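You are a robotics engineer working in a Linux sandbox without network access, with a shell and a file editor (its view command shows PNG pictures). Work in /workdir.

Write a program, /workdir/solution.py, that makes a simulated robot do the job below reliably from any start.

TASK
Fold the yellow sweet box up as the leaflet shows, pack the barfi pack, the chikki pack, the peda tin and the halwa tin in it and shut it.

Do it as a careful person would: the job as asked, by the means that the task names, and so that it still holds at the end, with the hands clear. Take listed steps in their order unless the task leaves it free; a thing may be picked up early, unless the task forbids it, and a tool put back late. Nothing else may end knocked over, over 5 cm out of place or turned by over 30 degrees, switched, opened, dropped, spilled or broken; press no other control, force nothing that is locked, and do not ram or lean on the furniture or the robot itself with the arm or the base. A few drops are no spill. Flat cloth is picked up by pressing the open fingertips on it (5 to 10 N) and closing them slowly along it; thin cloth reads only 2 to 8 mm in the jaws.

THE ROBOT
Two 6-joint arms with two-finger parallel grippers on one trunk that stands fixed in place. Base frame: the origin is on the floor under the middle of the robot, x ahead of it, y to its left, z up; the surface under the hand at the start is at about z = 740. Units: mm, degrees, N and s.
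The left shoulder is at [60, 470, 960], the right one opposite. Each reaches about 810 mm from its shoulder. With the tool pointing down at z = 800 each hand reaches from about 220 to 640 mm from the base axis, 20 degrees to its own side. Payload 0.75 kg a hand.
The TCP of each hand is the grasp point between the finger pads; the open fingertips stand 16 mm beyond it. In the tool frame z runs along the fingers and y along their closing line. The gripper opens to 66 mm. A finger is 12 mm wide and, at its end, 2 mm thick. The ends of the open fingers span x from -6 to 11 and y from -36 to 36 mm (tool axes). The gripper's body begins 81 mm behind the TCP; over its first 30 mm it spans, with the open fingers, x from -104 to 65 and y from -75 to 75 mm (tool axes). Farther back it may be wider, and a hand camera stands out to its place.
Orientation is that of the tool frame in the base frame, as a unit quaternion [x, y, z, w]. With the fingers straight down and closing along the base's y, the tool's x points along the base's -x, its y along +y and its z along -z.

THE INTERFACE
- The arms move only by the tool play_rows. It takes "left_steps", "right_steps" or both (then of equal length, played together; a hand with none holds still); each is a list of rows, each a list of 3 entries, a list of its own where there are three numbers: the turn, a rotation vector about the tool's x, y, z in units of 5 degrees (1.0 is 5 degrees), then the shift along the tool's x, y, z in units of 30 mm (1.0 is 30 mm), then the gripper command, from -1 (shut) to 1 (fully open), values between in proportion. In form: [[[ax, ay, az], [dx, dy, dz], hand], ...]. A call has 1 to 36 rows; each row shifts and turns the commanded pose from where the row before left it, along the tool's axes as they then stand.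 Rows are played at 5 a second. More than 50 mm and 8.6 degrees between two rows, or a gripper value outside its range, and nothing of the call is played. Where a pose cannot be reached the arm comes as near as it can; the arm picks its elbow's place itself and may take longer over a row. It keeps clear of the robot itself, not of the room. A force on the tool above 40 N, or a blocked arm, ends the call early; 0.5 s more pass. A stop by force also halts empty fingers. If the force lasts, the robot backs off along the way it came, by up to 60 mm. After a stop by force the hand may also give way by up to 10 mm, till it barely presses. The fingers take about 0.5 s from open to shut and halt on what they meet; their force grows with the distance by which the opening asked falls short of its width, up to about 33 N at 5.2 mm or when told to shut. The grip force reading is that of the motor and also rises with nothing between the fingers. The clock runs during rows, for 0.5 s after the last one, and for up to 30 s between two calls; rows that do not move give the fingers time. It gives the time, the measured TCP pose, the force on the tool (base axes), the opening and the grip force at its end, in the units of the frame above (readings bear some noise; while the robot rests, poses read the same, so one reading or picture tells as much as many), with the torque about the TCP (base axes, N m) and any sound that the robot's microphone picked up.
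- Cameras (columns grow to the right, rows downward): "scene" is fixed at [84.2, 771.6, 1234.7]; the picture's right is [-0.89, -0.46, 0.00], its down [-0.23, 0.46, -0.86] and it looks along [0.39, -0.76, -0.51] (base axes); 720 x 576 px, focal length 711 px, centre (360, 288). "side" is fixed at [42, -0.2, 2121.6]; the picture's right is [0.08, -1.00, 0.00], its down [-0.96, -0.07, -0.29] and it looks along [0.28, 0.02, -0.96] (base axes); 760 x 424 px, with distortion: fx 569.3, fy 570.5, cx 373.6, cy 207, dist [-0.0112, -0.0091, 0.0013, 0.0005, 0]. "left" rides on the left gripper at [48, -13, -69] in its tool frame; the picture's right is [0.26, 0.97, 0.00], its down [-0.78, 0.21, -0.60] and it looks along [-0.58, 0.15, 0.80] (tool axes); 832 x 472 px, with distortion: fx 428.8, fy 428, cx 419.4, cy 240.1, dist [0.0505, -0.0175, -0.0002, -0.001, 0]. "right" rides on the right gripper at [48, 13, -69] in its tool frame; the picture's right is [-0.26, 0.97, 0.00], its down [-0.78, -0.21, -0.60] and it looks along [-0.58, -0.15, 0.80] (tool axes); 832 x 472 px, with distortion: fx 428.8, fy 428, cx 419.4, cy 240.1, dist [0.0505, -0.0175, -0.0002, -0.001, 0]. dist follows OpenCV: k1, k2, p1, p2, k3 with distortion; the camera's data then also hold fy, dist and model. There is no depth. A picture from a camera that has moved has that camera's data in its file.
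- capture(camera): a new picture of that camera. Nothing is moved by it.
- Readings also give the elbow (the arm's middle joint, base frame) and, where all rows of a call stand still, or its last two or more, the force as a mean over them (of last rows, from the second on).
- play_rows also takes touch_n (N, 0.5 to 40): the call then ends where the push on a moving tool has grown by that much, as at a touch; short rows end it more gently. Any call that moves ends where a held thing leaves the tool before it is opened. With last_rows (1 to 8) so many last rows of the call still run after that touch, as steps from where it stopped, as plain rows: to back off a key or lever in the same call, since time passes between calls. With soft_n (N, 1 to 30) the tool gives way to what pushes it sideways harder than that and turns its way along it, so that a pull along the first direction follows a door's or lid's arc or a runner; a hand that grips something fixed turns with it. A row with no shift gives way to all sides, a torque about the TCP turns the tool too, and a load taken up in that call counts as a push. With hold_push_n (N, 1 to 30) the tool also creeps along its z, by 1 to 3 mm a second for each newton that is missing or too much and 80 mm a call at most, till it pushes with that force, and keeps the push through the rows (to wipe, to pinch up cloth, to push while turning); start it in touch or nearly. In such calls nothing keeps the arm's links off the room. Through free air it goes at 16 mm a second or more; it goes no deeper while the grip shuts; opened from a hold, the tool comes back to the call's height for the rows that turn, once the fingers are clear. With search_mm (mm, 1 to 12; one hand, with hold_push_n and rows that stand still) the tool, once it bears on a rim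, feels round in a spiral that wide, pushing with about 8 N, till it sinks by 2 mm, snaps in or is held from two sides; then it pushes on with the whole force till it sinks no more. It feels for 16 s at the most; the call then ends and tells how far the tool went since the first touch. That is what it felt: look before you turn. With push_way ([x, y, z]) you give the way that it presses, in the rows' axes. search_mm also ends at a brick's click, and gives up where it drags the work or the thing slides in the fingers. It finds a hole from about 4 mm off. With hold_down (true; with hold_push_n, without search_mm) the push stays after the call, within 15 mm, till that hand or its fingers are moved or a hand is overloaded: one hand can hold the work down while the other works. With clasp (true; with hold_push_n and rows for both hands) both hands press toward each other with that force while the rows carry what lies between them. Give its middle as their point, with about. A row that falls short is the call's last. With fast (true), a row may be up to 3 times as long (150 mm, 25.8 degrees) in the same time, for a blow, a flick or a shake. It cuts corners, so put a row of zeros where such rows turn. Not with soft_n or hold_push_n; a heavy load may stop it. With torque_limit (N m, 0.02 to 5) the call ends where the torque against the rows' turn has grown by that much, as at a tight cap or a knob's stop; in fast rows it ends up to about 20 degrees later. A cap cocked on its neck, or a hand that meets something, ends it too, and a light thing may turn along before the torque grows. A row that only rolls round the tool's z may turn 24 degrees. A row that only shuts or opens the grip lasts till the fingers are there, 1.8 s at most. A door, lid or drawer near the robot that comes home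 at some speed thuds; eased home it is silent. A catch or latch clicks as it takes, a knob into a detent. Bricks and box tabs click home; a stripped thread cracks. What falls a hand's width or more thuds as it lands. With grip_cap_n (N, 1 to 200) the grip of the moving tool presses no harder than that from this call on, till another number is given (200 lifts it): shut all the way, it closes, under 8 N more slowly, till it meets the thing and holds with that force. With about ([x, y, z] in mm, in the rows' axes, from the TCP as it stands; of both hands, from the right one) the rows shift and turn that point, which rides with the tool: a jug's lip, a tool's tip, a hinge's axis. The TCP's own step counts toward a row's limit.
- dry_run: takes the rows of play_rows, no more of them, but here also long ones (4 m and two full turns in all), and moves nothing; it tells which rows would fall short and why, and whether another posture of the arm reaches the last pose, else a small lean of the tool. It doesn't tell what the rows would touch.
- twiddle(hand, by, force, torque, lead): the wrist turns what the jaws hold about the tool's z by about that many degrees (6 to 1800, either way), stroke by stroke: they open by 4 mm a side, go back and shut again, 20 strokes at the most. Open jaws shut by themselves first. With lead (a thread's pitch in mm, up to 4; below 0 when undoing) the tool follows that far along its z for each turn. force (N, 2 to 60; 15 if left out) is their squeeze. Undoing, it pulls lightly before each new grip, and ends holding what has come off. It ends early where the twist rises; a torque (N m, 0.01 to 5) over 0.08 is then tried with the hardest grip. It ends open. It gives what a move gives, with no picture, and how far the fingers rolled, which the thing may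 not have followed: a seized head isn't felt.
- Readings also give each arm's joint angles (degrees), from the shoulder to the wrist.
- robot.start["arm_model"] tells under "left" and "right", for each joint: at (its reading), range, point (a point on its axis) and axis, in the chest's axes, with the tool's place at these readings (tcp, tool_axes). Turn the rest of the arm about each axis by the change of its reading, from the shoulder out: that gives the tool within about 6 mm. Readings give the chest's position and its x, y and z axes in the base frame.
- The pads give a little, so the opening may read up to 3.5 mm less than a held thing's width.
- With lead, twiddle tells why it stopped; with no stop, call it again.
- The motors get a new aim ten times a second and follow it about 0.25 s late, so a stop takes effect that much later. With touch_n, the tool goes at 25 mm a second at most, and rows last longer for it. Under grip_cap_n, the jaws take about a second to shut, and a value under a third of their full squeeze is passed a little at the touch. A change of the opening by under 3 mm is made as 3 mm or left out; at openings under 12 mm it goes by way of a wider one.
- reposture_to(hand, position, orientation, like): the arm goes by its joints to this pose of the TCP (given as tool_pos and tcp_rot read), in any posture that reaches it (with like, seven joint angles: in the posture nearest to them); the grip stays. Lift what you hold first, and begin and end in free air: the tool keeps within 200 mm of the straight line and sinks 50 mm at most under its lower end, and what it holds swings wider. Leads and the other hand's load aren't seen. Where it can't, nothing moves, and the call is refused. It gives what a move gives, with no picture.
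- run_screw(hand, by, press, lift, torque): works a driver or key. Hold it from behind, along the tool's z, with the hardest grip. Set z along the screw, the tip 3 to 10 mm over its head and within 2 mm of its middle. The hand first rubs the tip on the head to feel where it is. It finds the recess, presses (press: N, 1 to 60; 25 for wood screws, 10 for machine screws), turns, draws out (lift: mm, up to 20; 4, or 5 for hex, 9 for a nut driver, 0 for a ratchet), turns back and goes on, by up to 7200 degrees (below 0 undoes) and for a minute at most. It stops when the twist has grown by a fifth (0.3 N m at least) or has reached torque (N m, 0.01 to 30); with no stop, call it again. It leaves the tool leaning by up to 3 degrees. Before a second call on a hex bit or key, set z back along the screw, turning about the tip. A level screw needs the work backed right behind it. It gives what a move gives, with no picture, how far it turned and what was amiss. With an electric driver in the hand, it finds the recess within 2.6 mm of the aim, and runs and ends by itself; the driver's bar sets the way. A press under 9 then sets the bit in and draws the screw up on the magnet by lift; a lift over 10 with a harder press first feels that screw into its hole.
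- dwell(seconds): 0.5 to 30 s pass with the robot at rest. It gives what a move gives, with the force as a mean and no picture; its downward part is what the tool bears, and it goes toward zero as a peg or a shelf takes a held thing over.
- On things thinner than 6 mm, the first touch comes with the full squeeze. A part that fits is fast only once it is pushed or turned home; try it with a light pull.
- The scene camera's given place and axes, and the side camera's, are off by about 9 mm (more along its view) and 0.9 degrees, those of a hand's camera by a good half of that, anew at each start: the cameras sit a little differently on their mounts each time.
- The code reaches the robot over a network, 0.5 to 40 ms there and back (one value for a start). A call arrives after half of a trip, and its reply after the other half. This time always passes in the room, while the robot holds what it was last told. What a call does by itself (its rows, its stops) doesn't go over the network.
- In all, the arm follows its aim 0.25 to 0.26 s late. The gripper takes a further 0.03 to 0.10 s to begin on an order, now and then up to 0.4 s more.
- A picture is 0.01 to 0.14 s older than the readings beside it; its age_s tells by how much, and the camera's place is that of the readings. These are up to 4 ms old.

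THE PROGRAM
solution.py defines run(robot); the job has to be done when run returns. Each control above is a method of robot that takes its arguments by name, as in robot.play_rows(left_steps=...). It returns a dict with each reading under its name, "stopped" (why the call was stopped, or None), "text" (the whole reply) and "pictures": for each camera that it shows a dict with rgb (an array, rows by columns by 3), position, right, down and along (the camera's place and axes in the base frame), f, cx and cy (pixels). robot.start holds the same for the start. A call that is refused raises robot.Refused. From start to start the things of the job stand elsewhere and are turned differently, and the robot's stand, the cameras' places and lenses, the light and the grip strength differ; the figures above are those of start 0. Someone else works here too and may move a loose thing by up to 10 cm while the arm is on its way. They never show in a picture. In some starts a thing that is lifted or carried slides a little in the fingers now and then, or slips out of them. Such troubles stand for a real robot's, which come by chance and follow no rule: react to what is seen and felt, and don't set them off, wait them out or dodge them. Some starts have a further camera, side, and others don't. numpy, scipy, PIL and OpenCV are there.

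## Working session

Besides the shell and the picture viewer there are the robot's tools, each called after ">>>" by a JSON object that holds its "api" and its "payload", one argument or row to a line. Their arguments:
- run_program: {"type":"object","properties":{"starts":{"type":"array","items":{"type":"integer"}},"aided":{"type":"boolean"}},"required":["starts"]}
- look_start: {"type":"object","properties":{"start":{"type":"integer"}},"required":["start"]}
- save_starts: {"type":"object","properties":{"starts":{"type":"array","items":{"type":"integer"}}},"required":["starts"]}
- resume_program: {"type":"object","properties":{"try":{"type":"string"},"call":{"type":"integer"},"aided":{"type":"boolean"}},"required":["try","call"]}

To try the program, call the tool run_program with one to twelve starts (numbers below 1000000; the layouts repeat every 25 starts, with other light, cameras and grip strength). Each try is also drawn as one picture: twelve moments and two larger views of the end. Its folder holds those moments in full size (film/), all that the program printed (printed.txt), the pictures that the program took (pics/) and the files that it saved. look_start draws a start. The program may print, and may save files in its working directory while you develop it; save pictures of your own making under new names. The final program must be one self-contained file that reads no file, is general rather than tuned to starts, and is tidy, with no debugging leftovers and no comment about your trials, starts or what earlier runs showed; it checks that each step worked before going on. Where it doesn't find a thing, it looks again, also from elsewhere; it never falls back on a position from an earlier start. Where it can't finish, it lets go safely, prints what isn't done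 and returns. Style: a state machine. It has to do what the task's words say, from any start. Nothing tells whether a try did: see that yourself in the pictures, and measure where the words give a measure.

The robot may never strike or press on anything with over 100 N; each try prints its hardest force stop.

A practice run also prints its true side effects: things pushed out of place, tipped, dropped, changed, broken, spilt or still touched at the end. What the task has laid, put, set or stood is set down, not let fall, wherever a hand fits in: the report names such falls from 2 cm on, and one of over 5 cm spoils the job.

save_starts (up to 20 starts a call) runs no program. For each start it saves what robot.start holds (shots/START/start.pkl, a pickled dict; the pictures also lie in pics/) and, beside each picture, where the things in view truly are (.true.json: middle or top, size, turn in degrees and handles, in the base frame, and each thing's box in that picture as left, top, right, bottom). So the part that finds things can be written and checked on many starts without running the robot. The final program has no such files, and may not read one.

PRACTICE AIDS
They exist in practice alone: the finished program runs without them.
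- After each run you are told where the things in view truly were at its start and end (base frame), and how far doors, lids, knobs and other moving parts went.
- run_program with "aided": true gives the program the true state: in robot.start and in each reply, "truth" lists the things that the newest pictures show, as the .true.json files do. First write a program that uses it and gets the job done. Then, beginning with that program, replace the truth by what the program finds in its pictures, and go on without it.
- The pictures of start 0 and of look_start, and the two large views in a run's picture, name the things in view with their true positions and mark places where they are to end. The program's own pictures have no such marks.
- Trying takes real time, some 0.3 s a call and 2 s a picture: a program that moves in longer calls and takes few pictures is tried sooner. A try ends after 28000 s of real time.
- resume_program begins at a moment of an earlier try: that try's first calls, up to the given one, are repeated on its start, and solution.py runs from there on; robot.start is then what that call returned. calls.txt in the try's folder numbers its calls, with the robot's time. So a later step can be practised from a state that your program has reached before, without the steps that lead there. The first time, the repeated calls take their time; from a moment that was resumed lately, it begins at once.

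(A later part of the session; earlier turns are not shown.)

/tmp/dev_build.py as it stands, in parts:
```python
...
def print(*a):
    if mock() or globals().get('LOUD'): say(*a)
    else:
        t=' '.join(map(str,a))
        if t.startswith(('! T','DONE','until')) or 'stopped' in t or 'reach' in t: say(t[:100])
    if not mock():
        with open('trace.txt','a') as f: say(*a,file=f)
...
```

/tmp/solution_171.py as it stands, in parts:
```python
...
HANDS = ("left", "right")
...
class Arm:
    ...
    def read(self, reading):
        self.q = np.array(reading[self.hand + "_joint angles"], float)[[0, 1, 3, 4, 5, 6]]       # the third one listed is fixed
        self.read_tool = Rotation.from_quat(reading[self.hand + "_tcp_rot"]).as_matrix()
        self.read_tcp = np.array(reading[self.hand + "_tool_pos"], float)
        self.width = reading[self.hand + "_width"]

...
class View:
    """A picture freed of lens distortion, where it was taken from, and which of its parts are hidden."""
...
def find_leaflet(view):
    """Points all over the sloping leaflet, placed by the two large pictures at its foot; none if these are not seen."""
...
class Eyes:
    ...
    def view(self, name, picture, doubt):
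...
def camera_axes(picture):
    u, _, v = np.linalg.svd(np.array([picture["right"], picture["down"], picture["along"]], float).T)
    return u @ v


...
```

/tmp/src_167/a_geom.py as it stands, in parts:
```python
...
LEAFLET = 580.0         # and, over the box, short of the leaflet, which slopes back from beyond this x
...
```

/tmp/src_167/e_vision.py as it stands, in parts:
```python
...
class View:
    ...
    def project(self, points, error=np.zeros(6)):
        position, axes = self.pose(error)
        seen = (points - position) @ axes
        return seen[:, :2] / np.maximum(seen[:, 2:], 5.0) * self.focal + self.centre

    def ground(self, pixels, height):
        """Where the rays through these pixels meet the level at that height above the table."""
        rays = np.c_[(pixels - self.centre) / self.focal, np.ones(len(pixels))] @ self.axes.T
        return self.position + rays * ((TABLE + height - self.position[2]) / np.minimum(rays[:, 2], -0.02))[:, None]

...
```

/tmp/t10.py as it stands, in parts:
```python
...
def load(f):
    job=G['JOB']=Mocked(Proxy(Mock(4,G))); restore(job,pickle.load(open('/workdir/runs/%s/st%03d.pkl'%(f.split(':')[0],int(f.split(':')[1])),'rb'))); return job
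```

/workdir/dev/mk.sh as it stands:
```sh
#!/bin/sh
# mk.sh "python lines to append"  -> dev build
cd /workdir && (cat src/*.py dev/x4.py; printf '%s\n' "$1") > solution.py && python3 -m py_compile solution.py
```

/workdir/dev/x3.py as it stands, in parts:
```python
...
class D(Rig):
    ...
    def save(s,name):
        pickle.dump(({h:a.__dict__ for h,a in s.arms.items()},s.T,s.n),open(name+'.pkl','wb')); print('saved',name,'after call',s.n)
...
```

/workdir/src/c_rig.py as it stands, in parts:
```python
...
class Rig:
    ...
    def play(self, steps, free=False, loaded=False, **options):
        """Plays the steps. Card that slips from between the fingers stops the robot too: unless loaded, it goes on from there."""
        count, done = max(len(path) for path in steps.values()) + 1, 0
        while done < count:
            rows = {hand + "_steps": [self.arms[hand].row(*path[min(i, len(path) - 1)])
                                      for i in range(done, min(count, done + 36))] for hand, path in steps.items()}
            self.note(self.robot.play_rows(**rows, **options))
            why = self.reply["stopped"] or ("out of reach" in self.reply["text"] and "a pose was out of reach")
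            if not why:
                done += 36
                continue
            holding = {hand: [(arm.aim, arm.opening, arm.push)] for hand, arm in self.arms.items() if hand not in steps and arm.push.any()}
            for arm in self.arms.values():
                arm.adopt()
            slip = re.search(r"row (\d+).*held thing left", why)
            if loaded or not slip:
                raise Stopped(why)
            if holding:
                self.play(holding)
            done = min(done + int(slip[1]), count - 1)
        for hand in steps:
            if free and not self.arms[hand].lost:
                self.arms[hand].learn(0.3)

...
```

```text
truly, parts that move: yellow sweet box right lid wing turns from 90 (shut) to 0 (open) degrees: 0 at the start, 0 to 162.7 on the way, 92.5 at the end; yellow sweet box right front ear turns from 90 (shut) to 0 (open) degrees: -0 at the start, -68.8 to 172 on the way, 89.6 at the end; yellow sweet box right back ear turns from 90 (shut) to 0 (open) degrees: 0 at the start, -68.8 to 167.4 on the way, 89.5 at the end; yellow sweet box inner wall turns from 90 (shut) to 0 (open) degrees: -0 at the start, -0 to 132.9 on the way, 90.2 at the end; yellow sweet box wall top turns from 90 (shut) to 0 (open) degrees: -0 at the start, -0 to 90.8 on the way, 89.1 at the end; yellow sweet box lid turns from 90 (shut) to 0 (open) degrees: 0 at the start, -1 to 94.4 on the way, 94.3 at the end; yellow sweet box front wall turns from 90 (shut) to 0 (open) degrees: -0 at the start, -0.2 to 90.6 on the way, 89.4 at the end; yellow sweet box back wall turns from 90 (shut) to 0 (open) degrees: -0 at the start, -0.7 to 90.5 on the way, 87.7 at the end
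The box is folded, packed and shut.

start 624: the program ran to its end; ended at 1561 s after 643 calls; force stops 0; side effects: none; picture: runs/171_start624/film.png
truly, at the start (base frame, mm): yellow sweet box middle [435.0, -86.0, 741.0], turned -6.0 degrees; barfi pack middle [534.0, -425.0, 751.0], turned 9.0 degrees; yellow sweet box inside top [436.0, -84.0, 743.0], turned -6.0 degrees; chikki pack middle [413.0, -314.0, 750.0], turned 46.0 degrees; peda tin middle [403.0, 358.0, 751.0], turned 86.0 degrees; halwa tin middle [282.0, 283.0, 751.0], turned 31.0 degrees; yellow sweet box left lid wing middle [361.0, 116.0, 741.0], turned to 0.0 degrees (shut 90.0, open 0.0); yellow sweet box left front ear middle [318.0, -171.0, 741.0], turned to -0.0 degrees (shut 90.0, open 0.0); yellow sweet box left back ear middle [340.0, 22.0, 741.0], turned to 0.0 degrees (shut 90.0, open 0.0); yellow sweet box left side middle [329.0, -74.0, 741.0], turned to -0.0 degrees (shut 90.0, open 0.0); yellow sweet box lid middle [456.0, 102.0, 741.0], turned to -0.0 degrees (shut 90.0, open 0.0); yellow sweet box front wall middle [425.0, -183.0, 741.0], turned to -0.0 degrees (shut 90.0, open 0.0); yellow sweet box wall top middle [421.0, -211.0, 741.0], turned to -0.0 degrees (shut 90.0, open 0.0); yellow sweet box lid flap middle [466.0, 189.0, 741.0], turned to 0.0 degrees (shut 90.0, open 0.0); yellow sweet box inner wall middle [418.0, -240.0, 741.0], turned to -0.0 degrees (shut 90.0, open 0.0); yellow sweet box back wall middle [446.0, 11.0, 741.0], turned to -0.0 degrees (shut 90.0, open 0.0)
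truly, at the end (base frame, mm): yellow sweet box middle [376.0, 6.0, 741.0], turned 0.0 degrees; barfi pack middle [411.0, -11.0, 754.0], turned 0.0 degrees; yellow sweet box inside top [376.0, 8.0, 743.0], turned 0.0 degrees; chikki pack middle [341.0, -11.0, 753.0], turned -1.0 degrees; peda tin middle [409.0, 44.0, 754.0], turned 86.0 degrees; halwa tin middle [346.0, 44.0, 754.0], turned -115.0 degrees; yellow sweet box back wall middle [376.0, 79.0, 767.0], turned to 87.7 degrees (shut 90.0, open 0.0); yellow sweet box wall top middle [376.0, -62.0, 793.0], turned to 89.8 degrees (shut 90.0, open 0.0); yellow sweet box right back ear middle [429.0, 75.0, 767.0], turned to 89.5 degrees (shut 90.0, open 0.0); yellow sweet box left back ear middle [323.0, 75.0, 767.0], turned to 89.5 degrees (shut 90.0, open 0.0); yellow sweet box front wall middle [376.0, -66.0, 767.0], turned to 89.5 degrees (shut 90.0, open 0.0); yellow sweet box inner wall middle [376.0, -59.0, 767.0], turned to 90.6 degrees (shut 90.0, open 0.0); yellow sweet box right front ear middle [429.0, -62.0, 767.0], turned to 89.6 degrees (shut 90.0, open 0.0); yellow sweet box left front ear middle [324.0, -62.0, 767.0], turned to 89.6 degrees (shut 90.0, open 0.0); yellow sweet box lid flap middle [376.0, -55.0, 766.0], turned to 83.7 degrees (shut 90.0, open 0.0); yellow sweet box lid middle [376.0, 13.0, 790.0], turned to 94.6 degrees (shut 90.0, open 0.0)
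truly, parts that move: yellow sweet box left lid wing turns from 90 (shut) to 0 (open) degrees: 0 at the start, 0 to 162.6 on the way, 94.8 at the end; yellow sweet box left front ear turns from 90 (shut) to 0 (open) degrees: -0 at the start, -69.4 to 172 on the way, 89.6 at the end; yellow sweet box left back ear turns from 90 (shut) to 0 (open) degrees: 0 at the start, -69.4 to 166.1 on the way, 89.5 at the end; yellow sweet box left side turns from 90 (shut) to 0 (open) degrees: -0 at the start, -0 to 158.1 on the way, 89.1 at the end; yellow sweet box lid turns from 90 (shut) to 0 (open) degrees: -0 at the start, -0.9 to 94.8 on the way, 94.6 at the end; yellow sweet box front wall turns from 90 (shut) to 0 (open) degrees: -0 at the start, -0.3 to 90.6 on the way, 89.5 at the end; yellow sweet box wall top turns from 90 (shut) to 0 (open) degrees: -0 at the start, -0 to 93.9 on the way, 89.8 at the end; yellow sweet box lid flap turns from 90 (shut) to 0 (open) degrees: 0 at the start, 0 to 112.6 on the way, 83.7 at the end
Starting the step 'pack' over: stopped in row 5 (left hand): the held thing left the tool; the commanded pose is now the measured one
Starting the step 'pack' over: the halwa tin is no longer where it was seen
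The box is folded, packed and shut.
```

```bash
cd /workdir && ls runs/171_start613/pics/*.png | sed 's/.*\///' | tail -48 | tr '\n' ' '; echo; sed -n 560,691p runs/171_start613/calls.txt | sed 's/play_rows/p/; s/ s / /' | tr '\n' ';'
```

```text
551_right.png 557_right.png 568_left.png 569_right.png 570_scene.png 573_left.png 577_left.png 582_left.png 593_left.png 594_right.png 595_scene.png 598_right.png 602_left.png 611_left.png 612_right.png 613_scene.png 617_left.png 621_left.png 629_left.png 630_right.png 631_scene.png 635_left.png 639_left.png 647_left.png 648_right.png 649_scene.png 653_left.png 657_left.png 665_left.png 666_right.png 667_scene.png 671_left.png 675_left.png 683_left.png 684_right.png 685_scene.png 689_left.png 693_left.png 701_left.png 702_right.png 703_scene.png 707_left.png 711_left.png 719_left.png 720_right.png 721_scene.png 725_left.png 729_left.png 
560 1435.0 p;561 1440.4 p;562 1444.6 p;563 1451.2 p;564 1453.3 p;565 1458.6 p;566 1461.0 p;567 1468.8 p;568 1468.8 capture;569 1468.9 capture;570 1469.0 capture;571 1477.1 p;572 1479.2 p;573 1480.7 p;574 1480.8 capture;575 1482.7 p;576 1485.2 p;577 1486.8 p;578 1486.8 capture;579 1490.4 p;580 1494.8 p;581 1501.4 p;582 1503.5 p;583 1508.9 p;584 1511.2 p;585 1519.0 p;586 1519.0 capture;587 1519.1 capture;588 1519.2 capture;589 1527.2 p;590 1529.4 p;591 1530.9 p;592 1531.0 capture;593 1532.8 p;594 1535.3 p;595 1536.9 p;596 1536.9 capture;597 1540.5 p;598 1544.9 p;599 1551.5 p;600 1553.7 p;601 1559.0 p;602 1561.3 p;603 1569.1 p;604 1569.2 capture;605 1569.2 capture;606 1569.3 capture;607 1577.3 p;608 1579.6 p;609 1581.1 p;610 1581.2 capture;611 1583.0 p;612 1585.5 p;613 1587.1 p;614 1587.1 capture;615 1590.7 p;616 1595.0 p;617 1601.5 p;618 1603.7 p;619 1609.0 p;620 1611.4 p;621 1619.2 p;622 1619.2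 capture;623 1619.2 capture;624 1619.3 capture;625 1627.4 p;626 1629.5 p;627 1631.1 p;628 1631.1 capture;629 1632.9 p;630 1635.5 p;631 1637.0 p;632 1637.0 capture;633 1640.6 p;634 1644.9 p;635 1651.5 p;636 1653.6 p;637 1658.8 p;638 1661.1 p;639 1668.9 p;640 1668.9 capture;641 1669.0 capture;642 1669.1 capture;643 1677.2 p;644 1679.3 p;645 1680.9 p;646 1680.9 capture;647 1682.7 p;648 1685.3 p;649 1686.8 p;650 1686.9 capture;651 1690.4 p;652 1694.8 p;653 1701.4 p;654 1703.5 p;655 1708.7 p;656 1711.0 p;657 1718.8 p;658 1718.9 capture;659 1718.9 capture;660 1719.0 capture;661 1727.2 p;662 1729.4 p;663 1730.9 p;664 1730.9 capture;665 1732.8 p;666 1735.4 p;667 1736.9 p;668 1736.9 capture;669 1740.5 p;670 1745.0 p;671 1751.5 p;672 1753.7 p;673 1758.8 p;674 1761.2 p;675 1769.0 p;676 1769.0 capture;677 1769.1 capture;678 1769.2 capture;679 1777.3 p;680 1779.5 p;681 1781.0 p;682 1781.0 capture;683 1782.9 p;684 1785.4 p;685 1787.0 p;686 1787.0 capture;687 1790.4 p;688 1792.8 p;689 1793.9 p;690 1795.3 p;691 1802.4 p;
```

View /workdir/runs/171_start613/film.png

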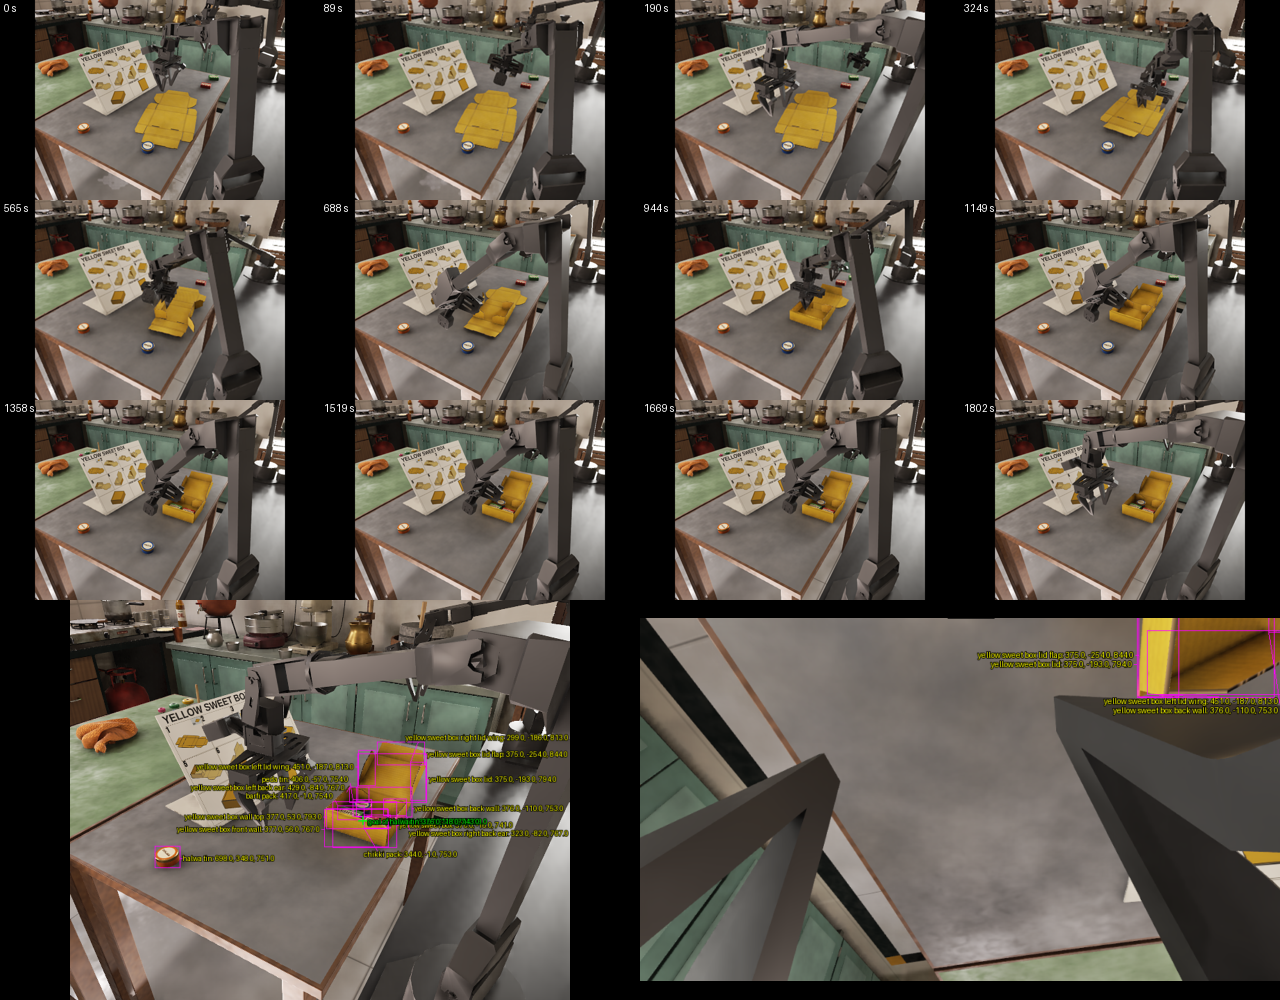

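```bash
cd /workdir && sh dev/mk.sh "
_di=Porter.draw_in
def di(s,sweet,goal):
    rig=s.rig; go=rig.go; h=hand_for(sweet.place); t=rig.robot.T[sweet.name]['centre']
    print('draw_in',sweet.place,t,'errors',rig.arms[h].errors)
    def g(hand,*spots,**o):
        for sp in spots:
            go(hand,sp,**o); a=rig.actual(hand); print('  aim',sp.tip,'act',a.tip,'z',a.tool[:,2]*100,'F',np.round(rig.reply[hand+'_wrist_force']),'read',rig.arms[hand].read_tcp,'q',rig.arms[hand].q)
            rig.robot.capture(camera='scene'); rig.robot.capture(camera=hand)
    rig.go=g; _di(s,sweet,goal); raise Done
Porter.draw_in=di
"
```

```text
(no output)
```

>>> {"api": "run_program", "payload": {
  "starts": [613],
  "aided": true
}}

```text
start 613: the program ran to its end; ended at 1644 s after 658 calls; force stops 0; side effects: none; picture: runs/172_start613/film.png
truly, at the start (base frame, mm): yellow sweet box middle [408.0, 91.0, 741.0], turned -165.0 degrees; barfi pack middle [348.0, -486.0, 751.0], turned 25.0 degrees; yellow sweet box inside top [408.0, 90.0, 743.0], turned -165.0 degrees; chikki pack middle [358.0, -345.0, 750.0], turned 7.0 degrees; peda tin middle [390.0, 305.0, 751.0], turned -169.0 degrees; halwa tin middle [698.0, 348.0, 751.0], turned 164.0 degrees; yellow sweet box front wall middle [382.0, 185.0, 741.0], turned to -0.0 degrees (shut 90.0, open 0.0); yellow sweet box wall top middle [375.0, 213.0, 741.0], turned to -0.0 degrees (shut 90.0, open 0.0); yellow sweet box inner wall middle [368.0, 241.0, 741.0], turned to -0.0 degrees (shut 90.0, open 0.0); yellow sweet box right front ear middle [279.0, 158.0, 741.0], turned to -0.0 degrees (shut 90.0, open 0.0); yellow sweet box left front ear middle [486.0, 213.0, 741.0], turned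 to -0.0 degrees (shut 90.0, open 0.0); yellow sweet box right side middle [304.0, 64.0, 741.0], turned to -0.0 degrees (shut 90.0, open 0.0); yellow sweet box left side middle [511.0, 119.0, 741.0], turned to -0.0 degrees (shut 90.0, open 0.0); yellow sweet box back wall middle [433.0, -3.0, 741.0], turned to -0.0 degrees (shut 90.0, open 0.0); yellow sweet box right lid wing middle [364.0, -119.0, 741.0], turned to 0.0 degrees (shut 90.0, open 0.0); yellow sweet box right back ear middle [329.0, -30.0, 741.0], turned to 0.0 degrees (shut 90.0, open 0.0)
truly, at the end (base frame, mm): yellow sweet box middle [377.0, -8.0, 741.0], turned 179.0 degrees; yellow sweet box inside top [377.0, -10.0, 743.0], turned 179.0 degrees; chikki pack middle [341.0, 9.0, 753.0], turned -2.0 degrees; peda tin middle [407.0, -51.0, 754.0], turned -170.0 degrees; halwa tin middle [346.0, -47.0, 754.0], turned 75.0 degrees; yellow sweet box wall top middle [378.0, 60.0, 792.0], turned to 93.1 degrees (shut 90.0, open 0.0); yellow sweet box back wall middle [376.0, -81.0, 767.0], turned to 87.5 degrees (shut 90.0, open 0.0); yellow sweet box left back ear middle [429.0, -78.0, 767.0], turned to 89.5 degrees (shut 90.0, open 0.0); yellow sweet box front wall middle [378.0, 63.0, 767.0], turned to 89.5 degrees (shut 90.0, open 0.0); yellow sweet box right back ear middle [323.0, -76.0, 767.0], turned to 89.4 degrees (shut 90.0, open 0.0); yellow sweet box inner wall middle [378.0, 57.0, 767.0], turned to 86.8 degrees (shut 90.0, open 0.0); yellow sweet box left front ear middle [430.0, 59.0, 767.0], turned to 89.6 degrees (shut 90.0, open 0.0); yellow sweet box right front ear middle [325.0, 61.0, 767.0], turned to 89.6 degrees (shut 90.0, open 0.0); yellow sweet box lid flap middle [378.0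, 52.0, 771.0], turned to 86.4 degrees (shut 90.0, open 0.0); yellow sweet box lid middle [377.0, -16.0, 792.0], turned to 92.5 degrees (shut 90.0, open 0.0); yellow sweet box left lid wing middle [453.0, -14.0, 773.0], turned to 92.3 degrees (shut 90.0, open 0.0)
truly, parts that move: yellow sweet box front wall turns from 90 (shut) to 0 (open) degrees: -0 at the start, -0.2 to 90.6 on the way, 89.5 at the end; yellow sweet box wall top turns from 90 (shut) to 0 (open) degrees: -0 at the start, -0 to 97 on the way, 93.1 at the end; yellow sweet box inner wall turns from 90 (shut) to 0 (open) degrees: -0 at the start, -0 to 102 on the way, 86.8 at the end; yellow sweet box right front ear turns from 90 (shut) to 0 (open) degrees: -0 at the start, -71.9 to 172 on the way, 89.6 at the end; yellow sweet box left front ear turns from 90 (shut) to 0 (open) degrees: -0 at the start, -74.2 to 170.8 on the way, 89.6 at the end; yellow sweet box right side turns from 90 (shut) to 0 (open) degrees: -0 at the start, -0 to 158.8 on the way, 89.5 at the end; yellow sweet box left side turns from 90 (shut) to 0 (open) degrees: -0 at the start, -0 to 159.7 on the way, 89.7 at the end; yellow sweet box back wall turns from 90 (shut) to 0 (open) degrees: -0 at the start, -1.1 to 90.5 on the way, 87.5 at the end
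298 seat >> stopped in row 1 (left hand): the held thing left the tool; the commanded pose is now th
506 stopped: the chikki pack is no longer where it was seen
557 carry >> stopped in row 10 (left hand): the held thing left the tool; the commanded pose is now 
Starting the step 'pack' over: stopped in row 10 (left hand): the held thing left the tool; the comm
DONE 658 t=1644 {'bring the box to its place of work': 4, 'prise up the far side': 2, 'fold the far
```

```bash
cd /workdir && cp /tmp/solution_171.py solution.py; grep -n "halwa" runs/172_start613/trace.txt | cut -c1-220; tail -12 runs/172_start613/trace.txt | cut -c1-260
```

```text
7:79 peer halwa [693. 348.] 0.4:[692. 349.  -1.] 54.2:[693. 528.  -3.] e [-6.  1.]  z 11.0 t 0
68:603 peer halwa [692. 349.] 0.5:[693. 348.  -8.] 53.1:[694. 525.   4.] e [-5.2  0.3]  z 11.0 t 0
69:609 above halwa 1.8:[1.6 0.5] 10 6.2:[ 19.2 115.1] 19
71:625 peer halwa [341. -52.] 0.9:[341. -50.  21.] e [-3.   3.8]  z 14.0 t 0
581 above peda  0.9:[-1.   1.8] -26
595 look 0.98 [371 -13 -0] e-3.9,2.5,-0.3 nbe=87(93)
599 peer peda  [401. -53.] 2.0:[ 401.  -55. -124.] e [-2.8  2.8]  z 14.0 t 0
603 peer halwa [692. 349.] 0.5:[693. 348.  -8.] 53.1:[694. 525.   4.] e [-5.2  0.3]  z 11.0 t 0
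609 above halwa 1.8:[1.6 0.5] 10 6.2:[ 19.2 115.1] 19
622 look 0.98 [371 -13 -0] e-3.3,2.3,-0.3
625 peer halwa [341. -52.] 0.9:[341. -50.  21.] e [-3.   3.8]  z 14.0 t 0
625 == shut t=1561
653 look 0.94 [373 -6 -1] e-3.8,1.6,0.3 ba=88(88) li=106(92) fl=92(86) fs=92(90) fbe=71(90) ns=92(90) nbe=68(89) nw=92(95)
653 == finish t=1637
657 look 0.98 [373 -6 -1] e-3.8,1.6,0.3 to=48(93) in=41(87) ffe=86(90) fbe=86(90) nfe=86(90) nbe=86(89)
DONE 658 t=1644 {'bring the box to its place of work': 4, 'prise up the far side': 2, 'fold the far side': 2, 'prise up the far wing': 2, 'pack the chikki pack': 2, 'move the arms freely': 2, 'pack the peda tin': 2}
```

```bash
cd /workdir && ls runs/171_start613/pics/*scene.png | head -5; cat runs/171_start613/pics/617_left.json | head -c 700; echo; cat > /tmp/l613.py <<'E'
import pickle,glob,json,numpy as np
from PIL import Image
G={}; exec(open('/tmp/solution_171.py').read(),G); globals().update(G)
np.set_printoptions(precision=1,suppress=True,linewidth=200)
def pic(f):
    p=json.load(open(f[:-4]+'.json')); p['rgb']=np.array(Image.open(f).convert('RGB')); return p
d=pickle.load(open(sorted(glob.glob('runs/172_start613/st*.pkl'))[5],'rb'))
print('leaflet 172',d['porter'].min(0),d['porter'].max(0), 'scene',d['eyes']['scene'][0])
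for r in ('171','172'):
  for f in sorted(glob.glob('runs/%s_start613/pics/*scene.png'%r))[:4]:
    p=pic(f); v=View(p,*d['eyes']['scene'],(1,1)); L=find_leaflet(v)
    print(f,L.min(0) if len(L) else None,L.max(0) if len(L) else None)
print({h:d['arms'][h]['errors'] for h in HANDS})
E
python3 /tmp/l613.py
```

```text
runs/171_start613/pics/000_scene.png
runs/171_start613/pics/005_scene.png
runs/171_start613/pics/089_scene.png
runs/171_start613/pics/090_scene.png
runs/171_start613/pics/108_scene.png
{"position": [502.2, 329.4, 908.1], "right": [0.365, -0.9307, 0.0266], "down": [-0.8502, -0.3447, -0.3979], "along": [0.3795, 0.1225, -0.9171], "f": 428.8, "cx": 419.4, "cy": 240.1, "fy": 428.0, "dist": [0.0505, -0.0175, -0.0002, -0.001, 0], "model": "radial", "age_s": 0.046}
leaflet 172 [ 834.  -219.1  750.8] [976.2 142.6 955.4] scene [  77.8  772.9 1309.4]
runs/171_start613/pics/000_scene.png [ 625.7 -233.8  743.7] [835.2 215.1 993. ]
runs/171_start613/pics/005_scene.png [ 574.7 -234.7  742.3] [ 860.7  237.5 1000.9]
runs/171_start613/pics/089_scene.png [591.8 -51.2 729.9] [ 897.6  559.1 1066.8]
runs/171_start613/pics/090_scene.png [591.5 -51.4 729.9] [ 897.9  559.5 1067. ]
runs/172_start613/pics/000_scene.png [ 625.7 -233.8  743.7] [835.2 215.1 993. ]
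runs/172_start613/pics/005_scene.png [ 574.2 -234.2  742.4] [ 861.1  236.5 1000.2]
runs/172_start613/pics/090_scene.png [ 833.9 -218.8  750.8] [975.8 142.4 955.2]
runs/172_start613/pics/091_scene.png [ 834.  -219.1  750.8] [976.2 142.6 955.4]
{'left': array([ 1.3,  0.1,  0.3, -4.4,  0.7,  1. , -3.4, -1.7,  4. , -0.2,  0.5, -0. ,  0. ,  0. ,  0. ,  0.1, -0. , -3. ,  1.3,  0.1, -0.1]), 'right': array([ 0.3, -0. ,  0.1, -0.6, -0. , -1.1, -5.3,  3.7,  0.2, -0.3, -0.1, -0.1,  0. ,  0.1,  0.1,  0.1,  0. ,  3. ,  1. ,  0.3,  0.2])}
```

```bash
cd /workdir && cat >> /tmp/l613.py <<'E'
o=[]
for f in ('runs/171_start613/pics/090_scene.png','runs/171_start613/pics/005_scene.png'):
    p=pic(f); v=View(p,*d['eyes']['scene'],(1,1)); im=p['rgb'].copy()
    n,lab,stats,c=cv2.connectedComponentsWithStats(v.yellow)
    for a,m,px in zip(stats[:,4],v.ground(c,43),c):
        if 100<a<5000 and LEAFLET<m[0]<900: print(a,m,px); cv2.circle(im,tuple(px.astype(int)),4,(255,0,255),-1)
    for q in v.project(find_leaflet(v)): cv2.circle(im,tuple(q.astype(int)),1,(0,0,255),-1)
    o.append(im)
Image.fromarray(np.hstack(o)).save('v/a.png')
E
python3 /tmp/l613.py | tail -24; cat /tmp/lf.py | head -40; ls shots | tr '\n' ' '
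```

```text
leaflet 172 [ 834.  -219.1  750.8] [976.2 142.6 955.4] scene [  77.8  772.9 1309.4]
runs/171_start613/pics/000_scene.png [ 625.7 -233.8  743.7] [835.2 215.1 993. ]
runs/171_start613/pics/005_scene.png [ 574.7 -234.7  742.3] [ 860.7  237.5 1000.9]
runs/171_start613/pics/089_scene.png [591.8 -51.2 729.9] [ 897.6  559.1 1066.8]
runs/171_start613/pics/090_scene.png [591.5 -51.4 729.9] [ 897.9  559.5 1067. ]
runs/172_start613/pics/000_scene.png [ 625.7 -233.8  743.7] [835.2 215.1 993. ]
runs/172_start613/pics/005_scene.png [ 574.2 -234.2  742.4] [ 861.1  236.5 1000.2]
runs/172_start613/pics/090_scene.png [ 833.9 -218.8  750.8] [975.8 142.4 955.2]
runs/172_start613/pics/091_scene.png [ 834.  -219.1  750.8] [976.2 142.6 955.4]
{'left': array([ 1.3,  0.1,  0.3, -4.4,  0.7,  1. , -3.4, -1.7,  4. , -0.2,  0.5, -0. ,  0. ,  0. ,  0. ,  0.1, -0. , -3. ,  1.3,  0.1, -0.1]), 'right': array([ 0.3, -0. ,  0.1, -0.6, -0. , -1.1, -5.3,  3.7,  0.2, -0.3, -0.1, -0.1,  0. ,  0.1,  0.1,  0.1,  0. ,  3. ,  1. ,  0.3,  0.2])}
125 [ 814.9 -344.8  783. ] [317.4 190.8]
238 [ 867.2 -113.9  783. ] [242. 219.]
648 [858.8  43.8 783. ] [195.3 247.4]
104 [632.5 -70.8 783. ] [319.7 251.3]
591 [704.5 116.7 783. ] [230.8 283. ]
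142 [651.7 378.  783. ] [139.3 372.9]
117 [ 820.8 -349.6  783. ] [316.5 189.8]
139 [ 880.8 -132.8  783. ] [242.7 214.8]
650 [858.8  43.8 783. ] [195.3 247.4]
172 [637.9 -74.  783. ] [318.3 250.1]
530 [704.  119.6 783. ] [229.9 283.8]
140 [651.8 378.  783. ] [139.2 372.9]
exec(open('/workdir/dev/lib.py').read())
for st in range(25):
    p=start(st)['pictures']['scene']; v=View(p,np.array(p['position'],float),camera_axes(p),(1,1)); L=find_leaflet(v)
    print(st,*(L[[0,-13],:2].round().astype(int).ravel() if len(L) else [None]),end=' | ')
0 1 10 11 12 13 14 15 16 17 18 19 2 20 21 22 23 24 3 4 5 6 7 8 9 
```

View /workdir/v/a.png

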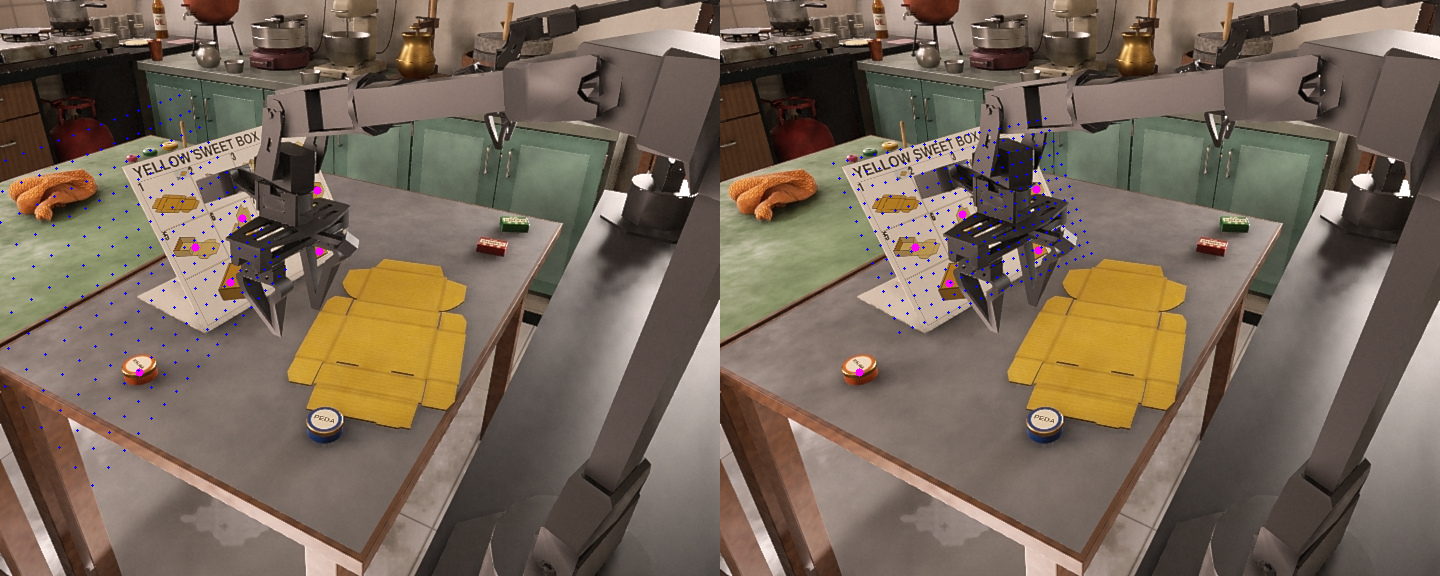

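```bash
cd /workdir && python3 -c "
import json,glob
print({t['name'] for f in glob.glob('shots/13/pics/*.true.json') for t in json.load(open(f))['things'] if 'sweet box' not in t['name']})"
cat > /tmp/lf2.py <<'E'
import pickle,glob,json,os,sys,numpy as np
from PIL import Image
G={}; exec(open('/tmp/solution_171.py').read(),G); globals().update(G)
def pic(f):
    p=json.load(open(f[:-4]+'.json')); p['rgb']=np.array(Image.open(f).convert('RGB')); return p
def best(view):
    _,lab,stats,centres=cv2.connectedComponentsWithStats(view.yellow)
    marks=[(a,m,k) for k,(a,m) in enumerate(zip(stats[:,4],view.ground(centres,43))) if 100<a<5000 and LEAFLET<m[0]<900]
    pairs=[(min(a,b),l,r,a,b) for (a,l,_),(b,r,_) in itertools.permutations(marks,2) if 160<l[1]-r[1]<270 and abs(l[0]-r[0])<80]
    if not pairs: return '-'
    s,l,r,a,b=max(pairs,key=lambda p:p[0])
    return '%4d %4d (%d,%d)(%d,%d)'%(a,b,*l[:2],*r[:2])
runs=sorted(glob.glob('runs/1[67][179]_start*')+glob.glob('runs/153_start*')+glob.glob('runs/154_start*'),key=lambda r:int(r.split('start')[1])%25)
for r in runs:
    sc=sorted(glob.glob(r+'/pics/*scene.png'))
    if len(sc)<4: continue
    out=[]
    for f in (sc[0],sc[3]):
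        p=pic(f); out.append('%-36s'%best(View(p,np.array(p['position'],float),camera_axes(p),(1,1))))
    print('%2d'%(int(r.split('start')[1])%25),r[-3:],*out)
E
python3 /tmp/lf2.py
```

```text
{'chikki pack', 'barfi pack', 'peda tin', 'halwa tin'}
 0 600 1524  715 (660,74)(657,-127)         1518  716 (660,74)(657,-127)        
 0 400 1586  766 (623,122)(617,-58)         1589  765 (623,122)(617,-58)        
 1 601 2485 1126 (683,115)(665,-79)         2489 1129 (683,115)(665,-79)        
 1 401 1001 1406 (744,212)(712,-24)         1001 1406 (744,212)(712,-24)        
 1 351 2226 1059 (714,124)(701,-78)         2226 1027 (714,124)(702,-78)        
 2 402 1090 1548 (783,211)(754,0)           -                                   
 2 427 2516 1192 (752,210)(722,32)          2528 1189 (752,210)(722,32)         
 3 603 1209 1800 (654,111)(663,-96)         1210 1801 (654,111)(663,-96)        
 3 403 1608  798 (666,118)(679,-80)         1606  425 (666,118)(697,-97)        
 4 504 1428  760 (698,-47)(657,-235)        -                                   
 4 004 1372  780 (702,-50)(665,-248)         138  323 (688,4)(636,-214)         
 5 505 2511 1205 (689,167)(643,-29)         2507 1207 (689,167)(643,-29)        
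 6 406  755  941 (718,65)(725,-145)          754  943 (717,65)(725,-145)        
 6 206  852 1273 (716,41)(729,-158)          850 1273 (716,41)(729,-158)        
 7 607 1233 1582 (628,-14)(640,-211)         321 1583 (634,4)(640,-211)         
 7 507 1288 1927 (671,104)(680,-134)        1288 1926 (671,104)(680,-134)       
 7 207 1349 2022 (638,-34)(653,-233)        1345 2024 (638,-34)(653,-233)       
 8 408 1134  604 (693,145)(693,-37)         1130  604 (693,145)(693,-37)        
 8 208 2298 1102 (718,83)(719,-123)         2296  428 (718,83)(693,-96)         
 9 509 1206  666 (776,42)(747,-153)         1207  669 (777,42)(747,-153)        
 9 609 2046 1048 (726,78)(695,-107)         2053 1048 (726,78)(695,-107)        
 9 209 1049  556 (752,117)(723,-58)         1051  556 (752,117)(723,-58)        
10 510 1894  916 (683,23)(656,-166)         1892  916 (683,23)(656,-166)        
10 210 1746  825 (687,-23)(658,-212)        1743  828 (687,-23)(658,-212)       
11 411 1588 2177 (746,-23)(778,-229)        1588 2179 (746,-23)(777,-229)       
11 611 1034 1238 (716,-12)(749,-217)        1033 1239 (716,-12)(749,-217)       
11 211 1138 1331 (780,-59)(806,-258)        1138 1333 (780,-59)(806,-258)       
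12 512 2351 1079 (691,45)(657,-145)         2359 1079 (691,45)(657,-145)        
12 212 1650  746 (693,37)(658,-161)         1650  745 (693,37)(658,-161)        
13 413 1578  780 (719,67)(689,-139)         1577  779 (719,67)(689,-139)        
13 613 1191  674 (694,84)(661,-109)          142  591 (649,362)(701,100)        
13 213 1522  787 (697,95)(667,-103)         1521  789 (697,95)(667,-103)        
14 514 1133 1624 (698,58)(705,-153)         1133 1626 (698,58)(705,-153)        
14 214 1135 1541 (673,13)(683,-182)         1134 1543 (673,13)(683,-182)        
15 415  926 1269 (684,34)(694,-201)          924 1269 (684,34)(694,-200)        
15 615 1186 1392 (620,-71)(640,-272)         945 1388 (622,-78)(640,-272)       
15 215 1609 2352 (684,-28)(699,-242)        1610 2343 (684,-28)(699,-242)       
16 516 2248 1150 (629,52)(614,-138)         2208 1147 (629,51)(614,-138)        
16 216 1797  868 (661,24)(654,-181)         1690  550 (660,28)(637,-155)        
17 417  782 1013 (753,-58)(765,-247)         781 1013 (753,-58)(765,-247)       
17 217 1355  678 (800,37)(814,-158)         1354  679 (800,37)(814,-158)        
17 617  829  467 (799,66)(807,-116)          826  462 (799,66)(806,-116)        
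17 217 1355  678 (800,37)(814,-158)         1354  679 (800,37)(814,-158)        
18 518 1437 1965 (720,77)(709,-142)          210 1958 (720,40)(709,-143)        
18 218 1382 2091 (696,16)(686,-192)         1380 2092 (696,16)(686,-192)        
19 619 1298 1665 (690,93)(692,-132)         1299 1663 (690,93)(692,-132)        
19 144 1228 1589 (667,87)(681,-125)         1230 1588 (667,87)(681,-125)        
19 519  669  815 (699,125)(706,-97)          669  814 (699,125)(706,-97)        
19 219 1471 1823 (671,48)(679,-156)         1106 1821 (661,44)(679,-156)        
20 520 1372 1900 (702,218)(715,-17)         1370 1898 (702,218)(715,-17)        
20 220 1260 1807 (669,171)(683,-56)         1261 1808 (669,171)(683,-56)        
21 221 3010 1430 (697,126)(677,-79)         3007 1429 (697,126)(677,-78)        
21 421 1239  633 (652,208)(625,39)          1239  634 (652,208)(625,39)         
21 221 3010 1430 (697,126)(677,-79)         3009 1430 (697,126)(677,-78)        
22 622 1267 1752 (696,26)(710,-185)         1265 1752 (696,26)(710,-185)        
22 122  873 1015 (686,-2)(697,-207)          744 1015 (687,-7)(697,-207)        
22 422 1261 1816 (675,4)(689,-195)          1260 1815 (675,4)(689,-195)         
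22 222  825 1018 (672,-16)(683,-223)         826 1018 (671,-16)(683,-223)       
23 523 2484 1233 (653,90)(649,-107)         1370  550 (646,113)(622,-81)        
23 223  538  820 (704,128)(652,-136)         533  821 (704,129)(652,-136)       
24 624 1704  857 (655,-66)(626,-255)        1702  859 (655,-66)(627,-256)       
24 224  862 1262 (668,-29)(642,-235)         864 1265 (668,-29)(642,-235)       
```

```bash
cd /workdir; cat src/*.py | cmp - solution.py; grep -n "find_leaflet" -r src; sed -n '/^def find_leaflet/,/^def [a-z]/p' src/e_vision.py; sed -n '/def find_sweets/,/^    def [a-z]/p' src/i_job.py
```

```text
src/e_vision.py:178:def find_leaflet(view):
src/i_job.py:284:        self.porter = Porter(self.hands, self.eyes, self.sweets, find_leaflet(view))
def find_leaflet(view):
    """Points all over the sloping leaflet, placed by the two large pictures at its foot; none if these are not seen."""
    _, _, stats, centres = cv2.connectedComponentsWithStats(view.yellow)
    marks = [(area, mark) for area, mark in zip(stats[:, 4], view.ground(centres, 43)) if 100 < area < 5000 and LEAFLET < mark[0] < 900]
    pairs = [(min(area, second_area), left, right) for (area, left), (second_area, right) in itertools.permutations(marks, 2)
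             if 160 < left[1] - right[1] < 270 and abs(left[0] - right[0]) < 80]
    if not pairs:
        return np.zeros((0, 3))
    _, left, right = max(pairs, key=lambda pair: pair[0])
    across = left - right
    upwards = cos(60) * np.cross(across, UP) + sin(60) * np.linalg.norm(across) * UP
    return np.array([right + a * across + u * upwards for a in np.linspace(-0.62, 1.57, 20) for u in np.linspace(-0.23, 1.23, 13)])


class Sweet:
    """A pack or a tin: its look, its size, and where it was last seen."""

    def __init__(self, name, hues, saturation, size):
        self.name, self.hues, self.saturation = name, hues, saturation
        length, width, height = self.length, self.width, self.height = size
        self.round = length == width
        self.radius = width / 2 if self.round else np.hypot(length, width) / 2
        self.place, self.yaw, self.held_by, self.viewed, self.packed = None, 0.0, None, False, False
        self.missed_at = np.zeros(2)        # where a hand that came to take it last failed to see it
        if self.round:
            ring = np.array([(cos(a), sin(a), 0) for a in range(0, 360, 10)])
            self.corners = np.vstack([ring * (width / 2 - 1), ring * (width / 2 - 2) + height * UP])
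        else:
            self.corners = np.array([(x * length / 2, y * width / 2, z * height) for x in (-1, 1) for y in (-1, 1) for z in (0, 1)])

    def points(self, x, y, yaw, floor=0.0):
        return self.corners @ rot_z(yaw).T + (x, y, TABLE + floor)

    def surface(self):
        if self.place is None:
            return np.zeros((0, 3))
        corners = self.points(*self.place, self.yaw)
        return corners[::3] if self.round else ((corners[:, None] + corners) / 2).reshape(-1, 3)

    def colour(self, view, on_card, purities):
        """The pixels of its colour; on the card, without the dark or thin patches that shade and blur give that hue."""
        hue, saturation, value = cv2.split(cv2.cvtColor(view.rgb, cv2.COLOR_RGB2HSV))
        low, high = self.hues
        mask = ((hue - low) % 360 < high - low) & (saturation > self.saturation + purities[0]) & (saturation * value > 8)
        strong = mask & (saturation > self.saturation + purities[1])
        if on_card:
            bright = mask & (value > 0.55 * cv2.dilate(cv2.erode(value * strong, np.ones((3, 3))), np.ones((81, 81))))
            mask = cv2.morphologyEx(bright.astype(np.uint8), cv2.MORPH_OPEN, np.ones((3, 3))) > 0
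        return mask & (cv2.dilate(cv2.erode(strong.astype(np.uint8), np.ones((2, 2))), np.ones((9, 9))) > 0)

    def finds(self, view, floor=0.0):
        """Where it may be, best first. If nothing fits well, it tries paler colour, for shade and glare,
        and then purer colour, for wood of a like hue behind it."""
        found = []
        for purities in ((0, 0.11), (-0.08, -0.02), (0.14, 0.17), (0.28, 0.31)):
            found += self.fits(view, self.colour(view, floor > 0, purities), floor)
            if min((miss for miss, _ in found), default=np.inf) < 3:
                break
        found.sort(key=lambda find: find[0])
        return [find for k, find in enumerate(found) if all(np.linalg.norm(find[1][:2] - pose[:2]) > 15 for _, pose in found[:k])]

    def fits(self, view, mask, floor):
        """For each patch of the mask: how badly its outline fits there (mm), and the x, y and yaw that fit best."""
        found = []
        ways = np.array([(cos(a), sin(a)) for a in range(0, 360, 10)])
        count, labels = cv2.connectedComponents(cv2.dilate(mask.astype(np.uint8), np.ones((9, 9))))
        for label in range(1, count):
            pixels = np.argwhere(mask & (labels == label))[:, ::-1]
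            middle = view.ground((pixels.min(0) + pixels.max(0))[None] / 2, floor + self.height / 2)[0]
            scale = (middle - view.position) @ view.axes[:, 2] / view.focal[0]
            if not (180 < middle[0] < 850 and abs(middle[1]) < 620 and 150 < len(pixels) * scale ** 2 < 6000):
                continue
            reach = (pixels @ ways.T).max(0) + 0.3
            open_ways = sample(view.hidden, pixels[(pixels @ ways.T).argmax(0)] + 3 * ways, 1) == 0

            def misses(pose):
                miss = ((view.project(self.points(*pose, floor)) @ ways.T).max(0) - reach) * scale
                return np.where(open_ways, miss, np.minimum(miss, 0) + 0.05 * miss)

            best = min((least_squares(misses, (*middle[:2], yaw), loss="soft_l1", max_nfev=15)
                        for yaw in ((0,) if self.round else range(0, 180, 30))), key=lambda solution: solution.cost)
            fill = len(pixels) / cv2.contourArea(cv2.convexHull(view.project(self.points(*best.x, floor)).astype(np.float32)))
            if fill > 0.15:
                found.append((np.sqrt(np.mean(best.fun ** 2)) + 6 * np.mean(~open_ways), best.x))
        return found


def list_sweets():
    def find_sweets(self):
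        view = self.eyes.take("scene")
        self.porter = Porter(self.hands, self.eyes, self.sweets, find_leaflet(view))
        for sweet in self.sweets:
            sweet.place = next((pose[:2] for miss, pose in sweet.finds(view) if miss < 12), None)
        return self.view_sweets

    def view_sweets(self):
```

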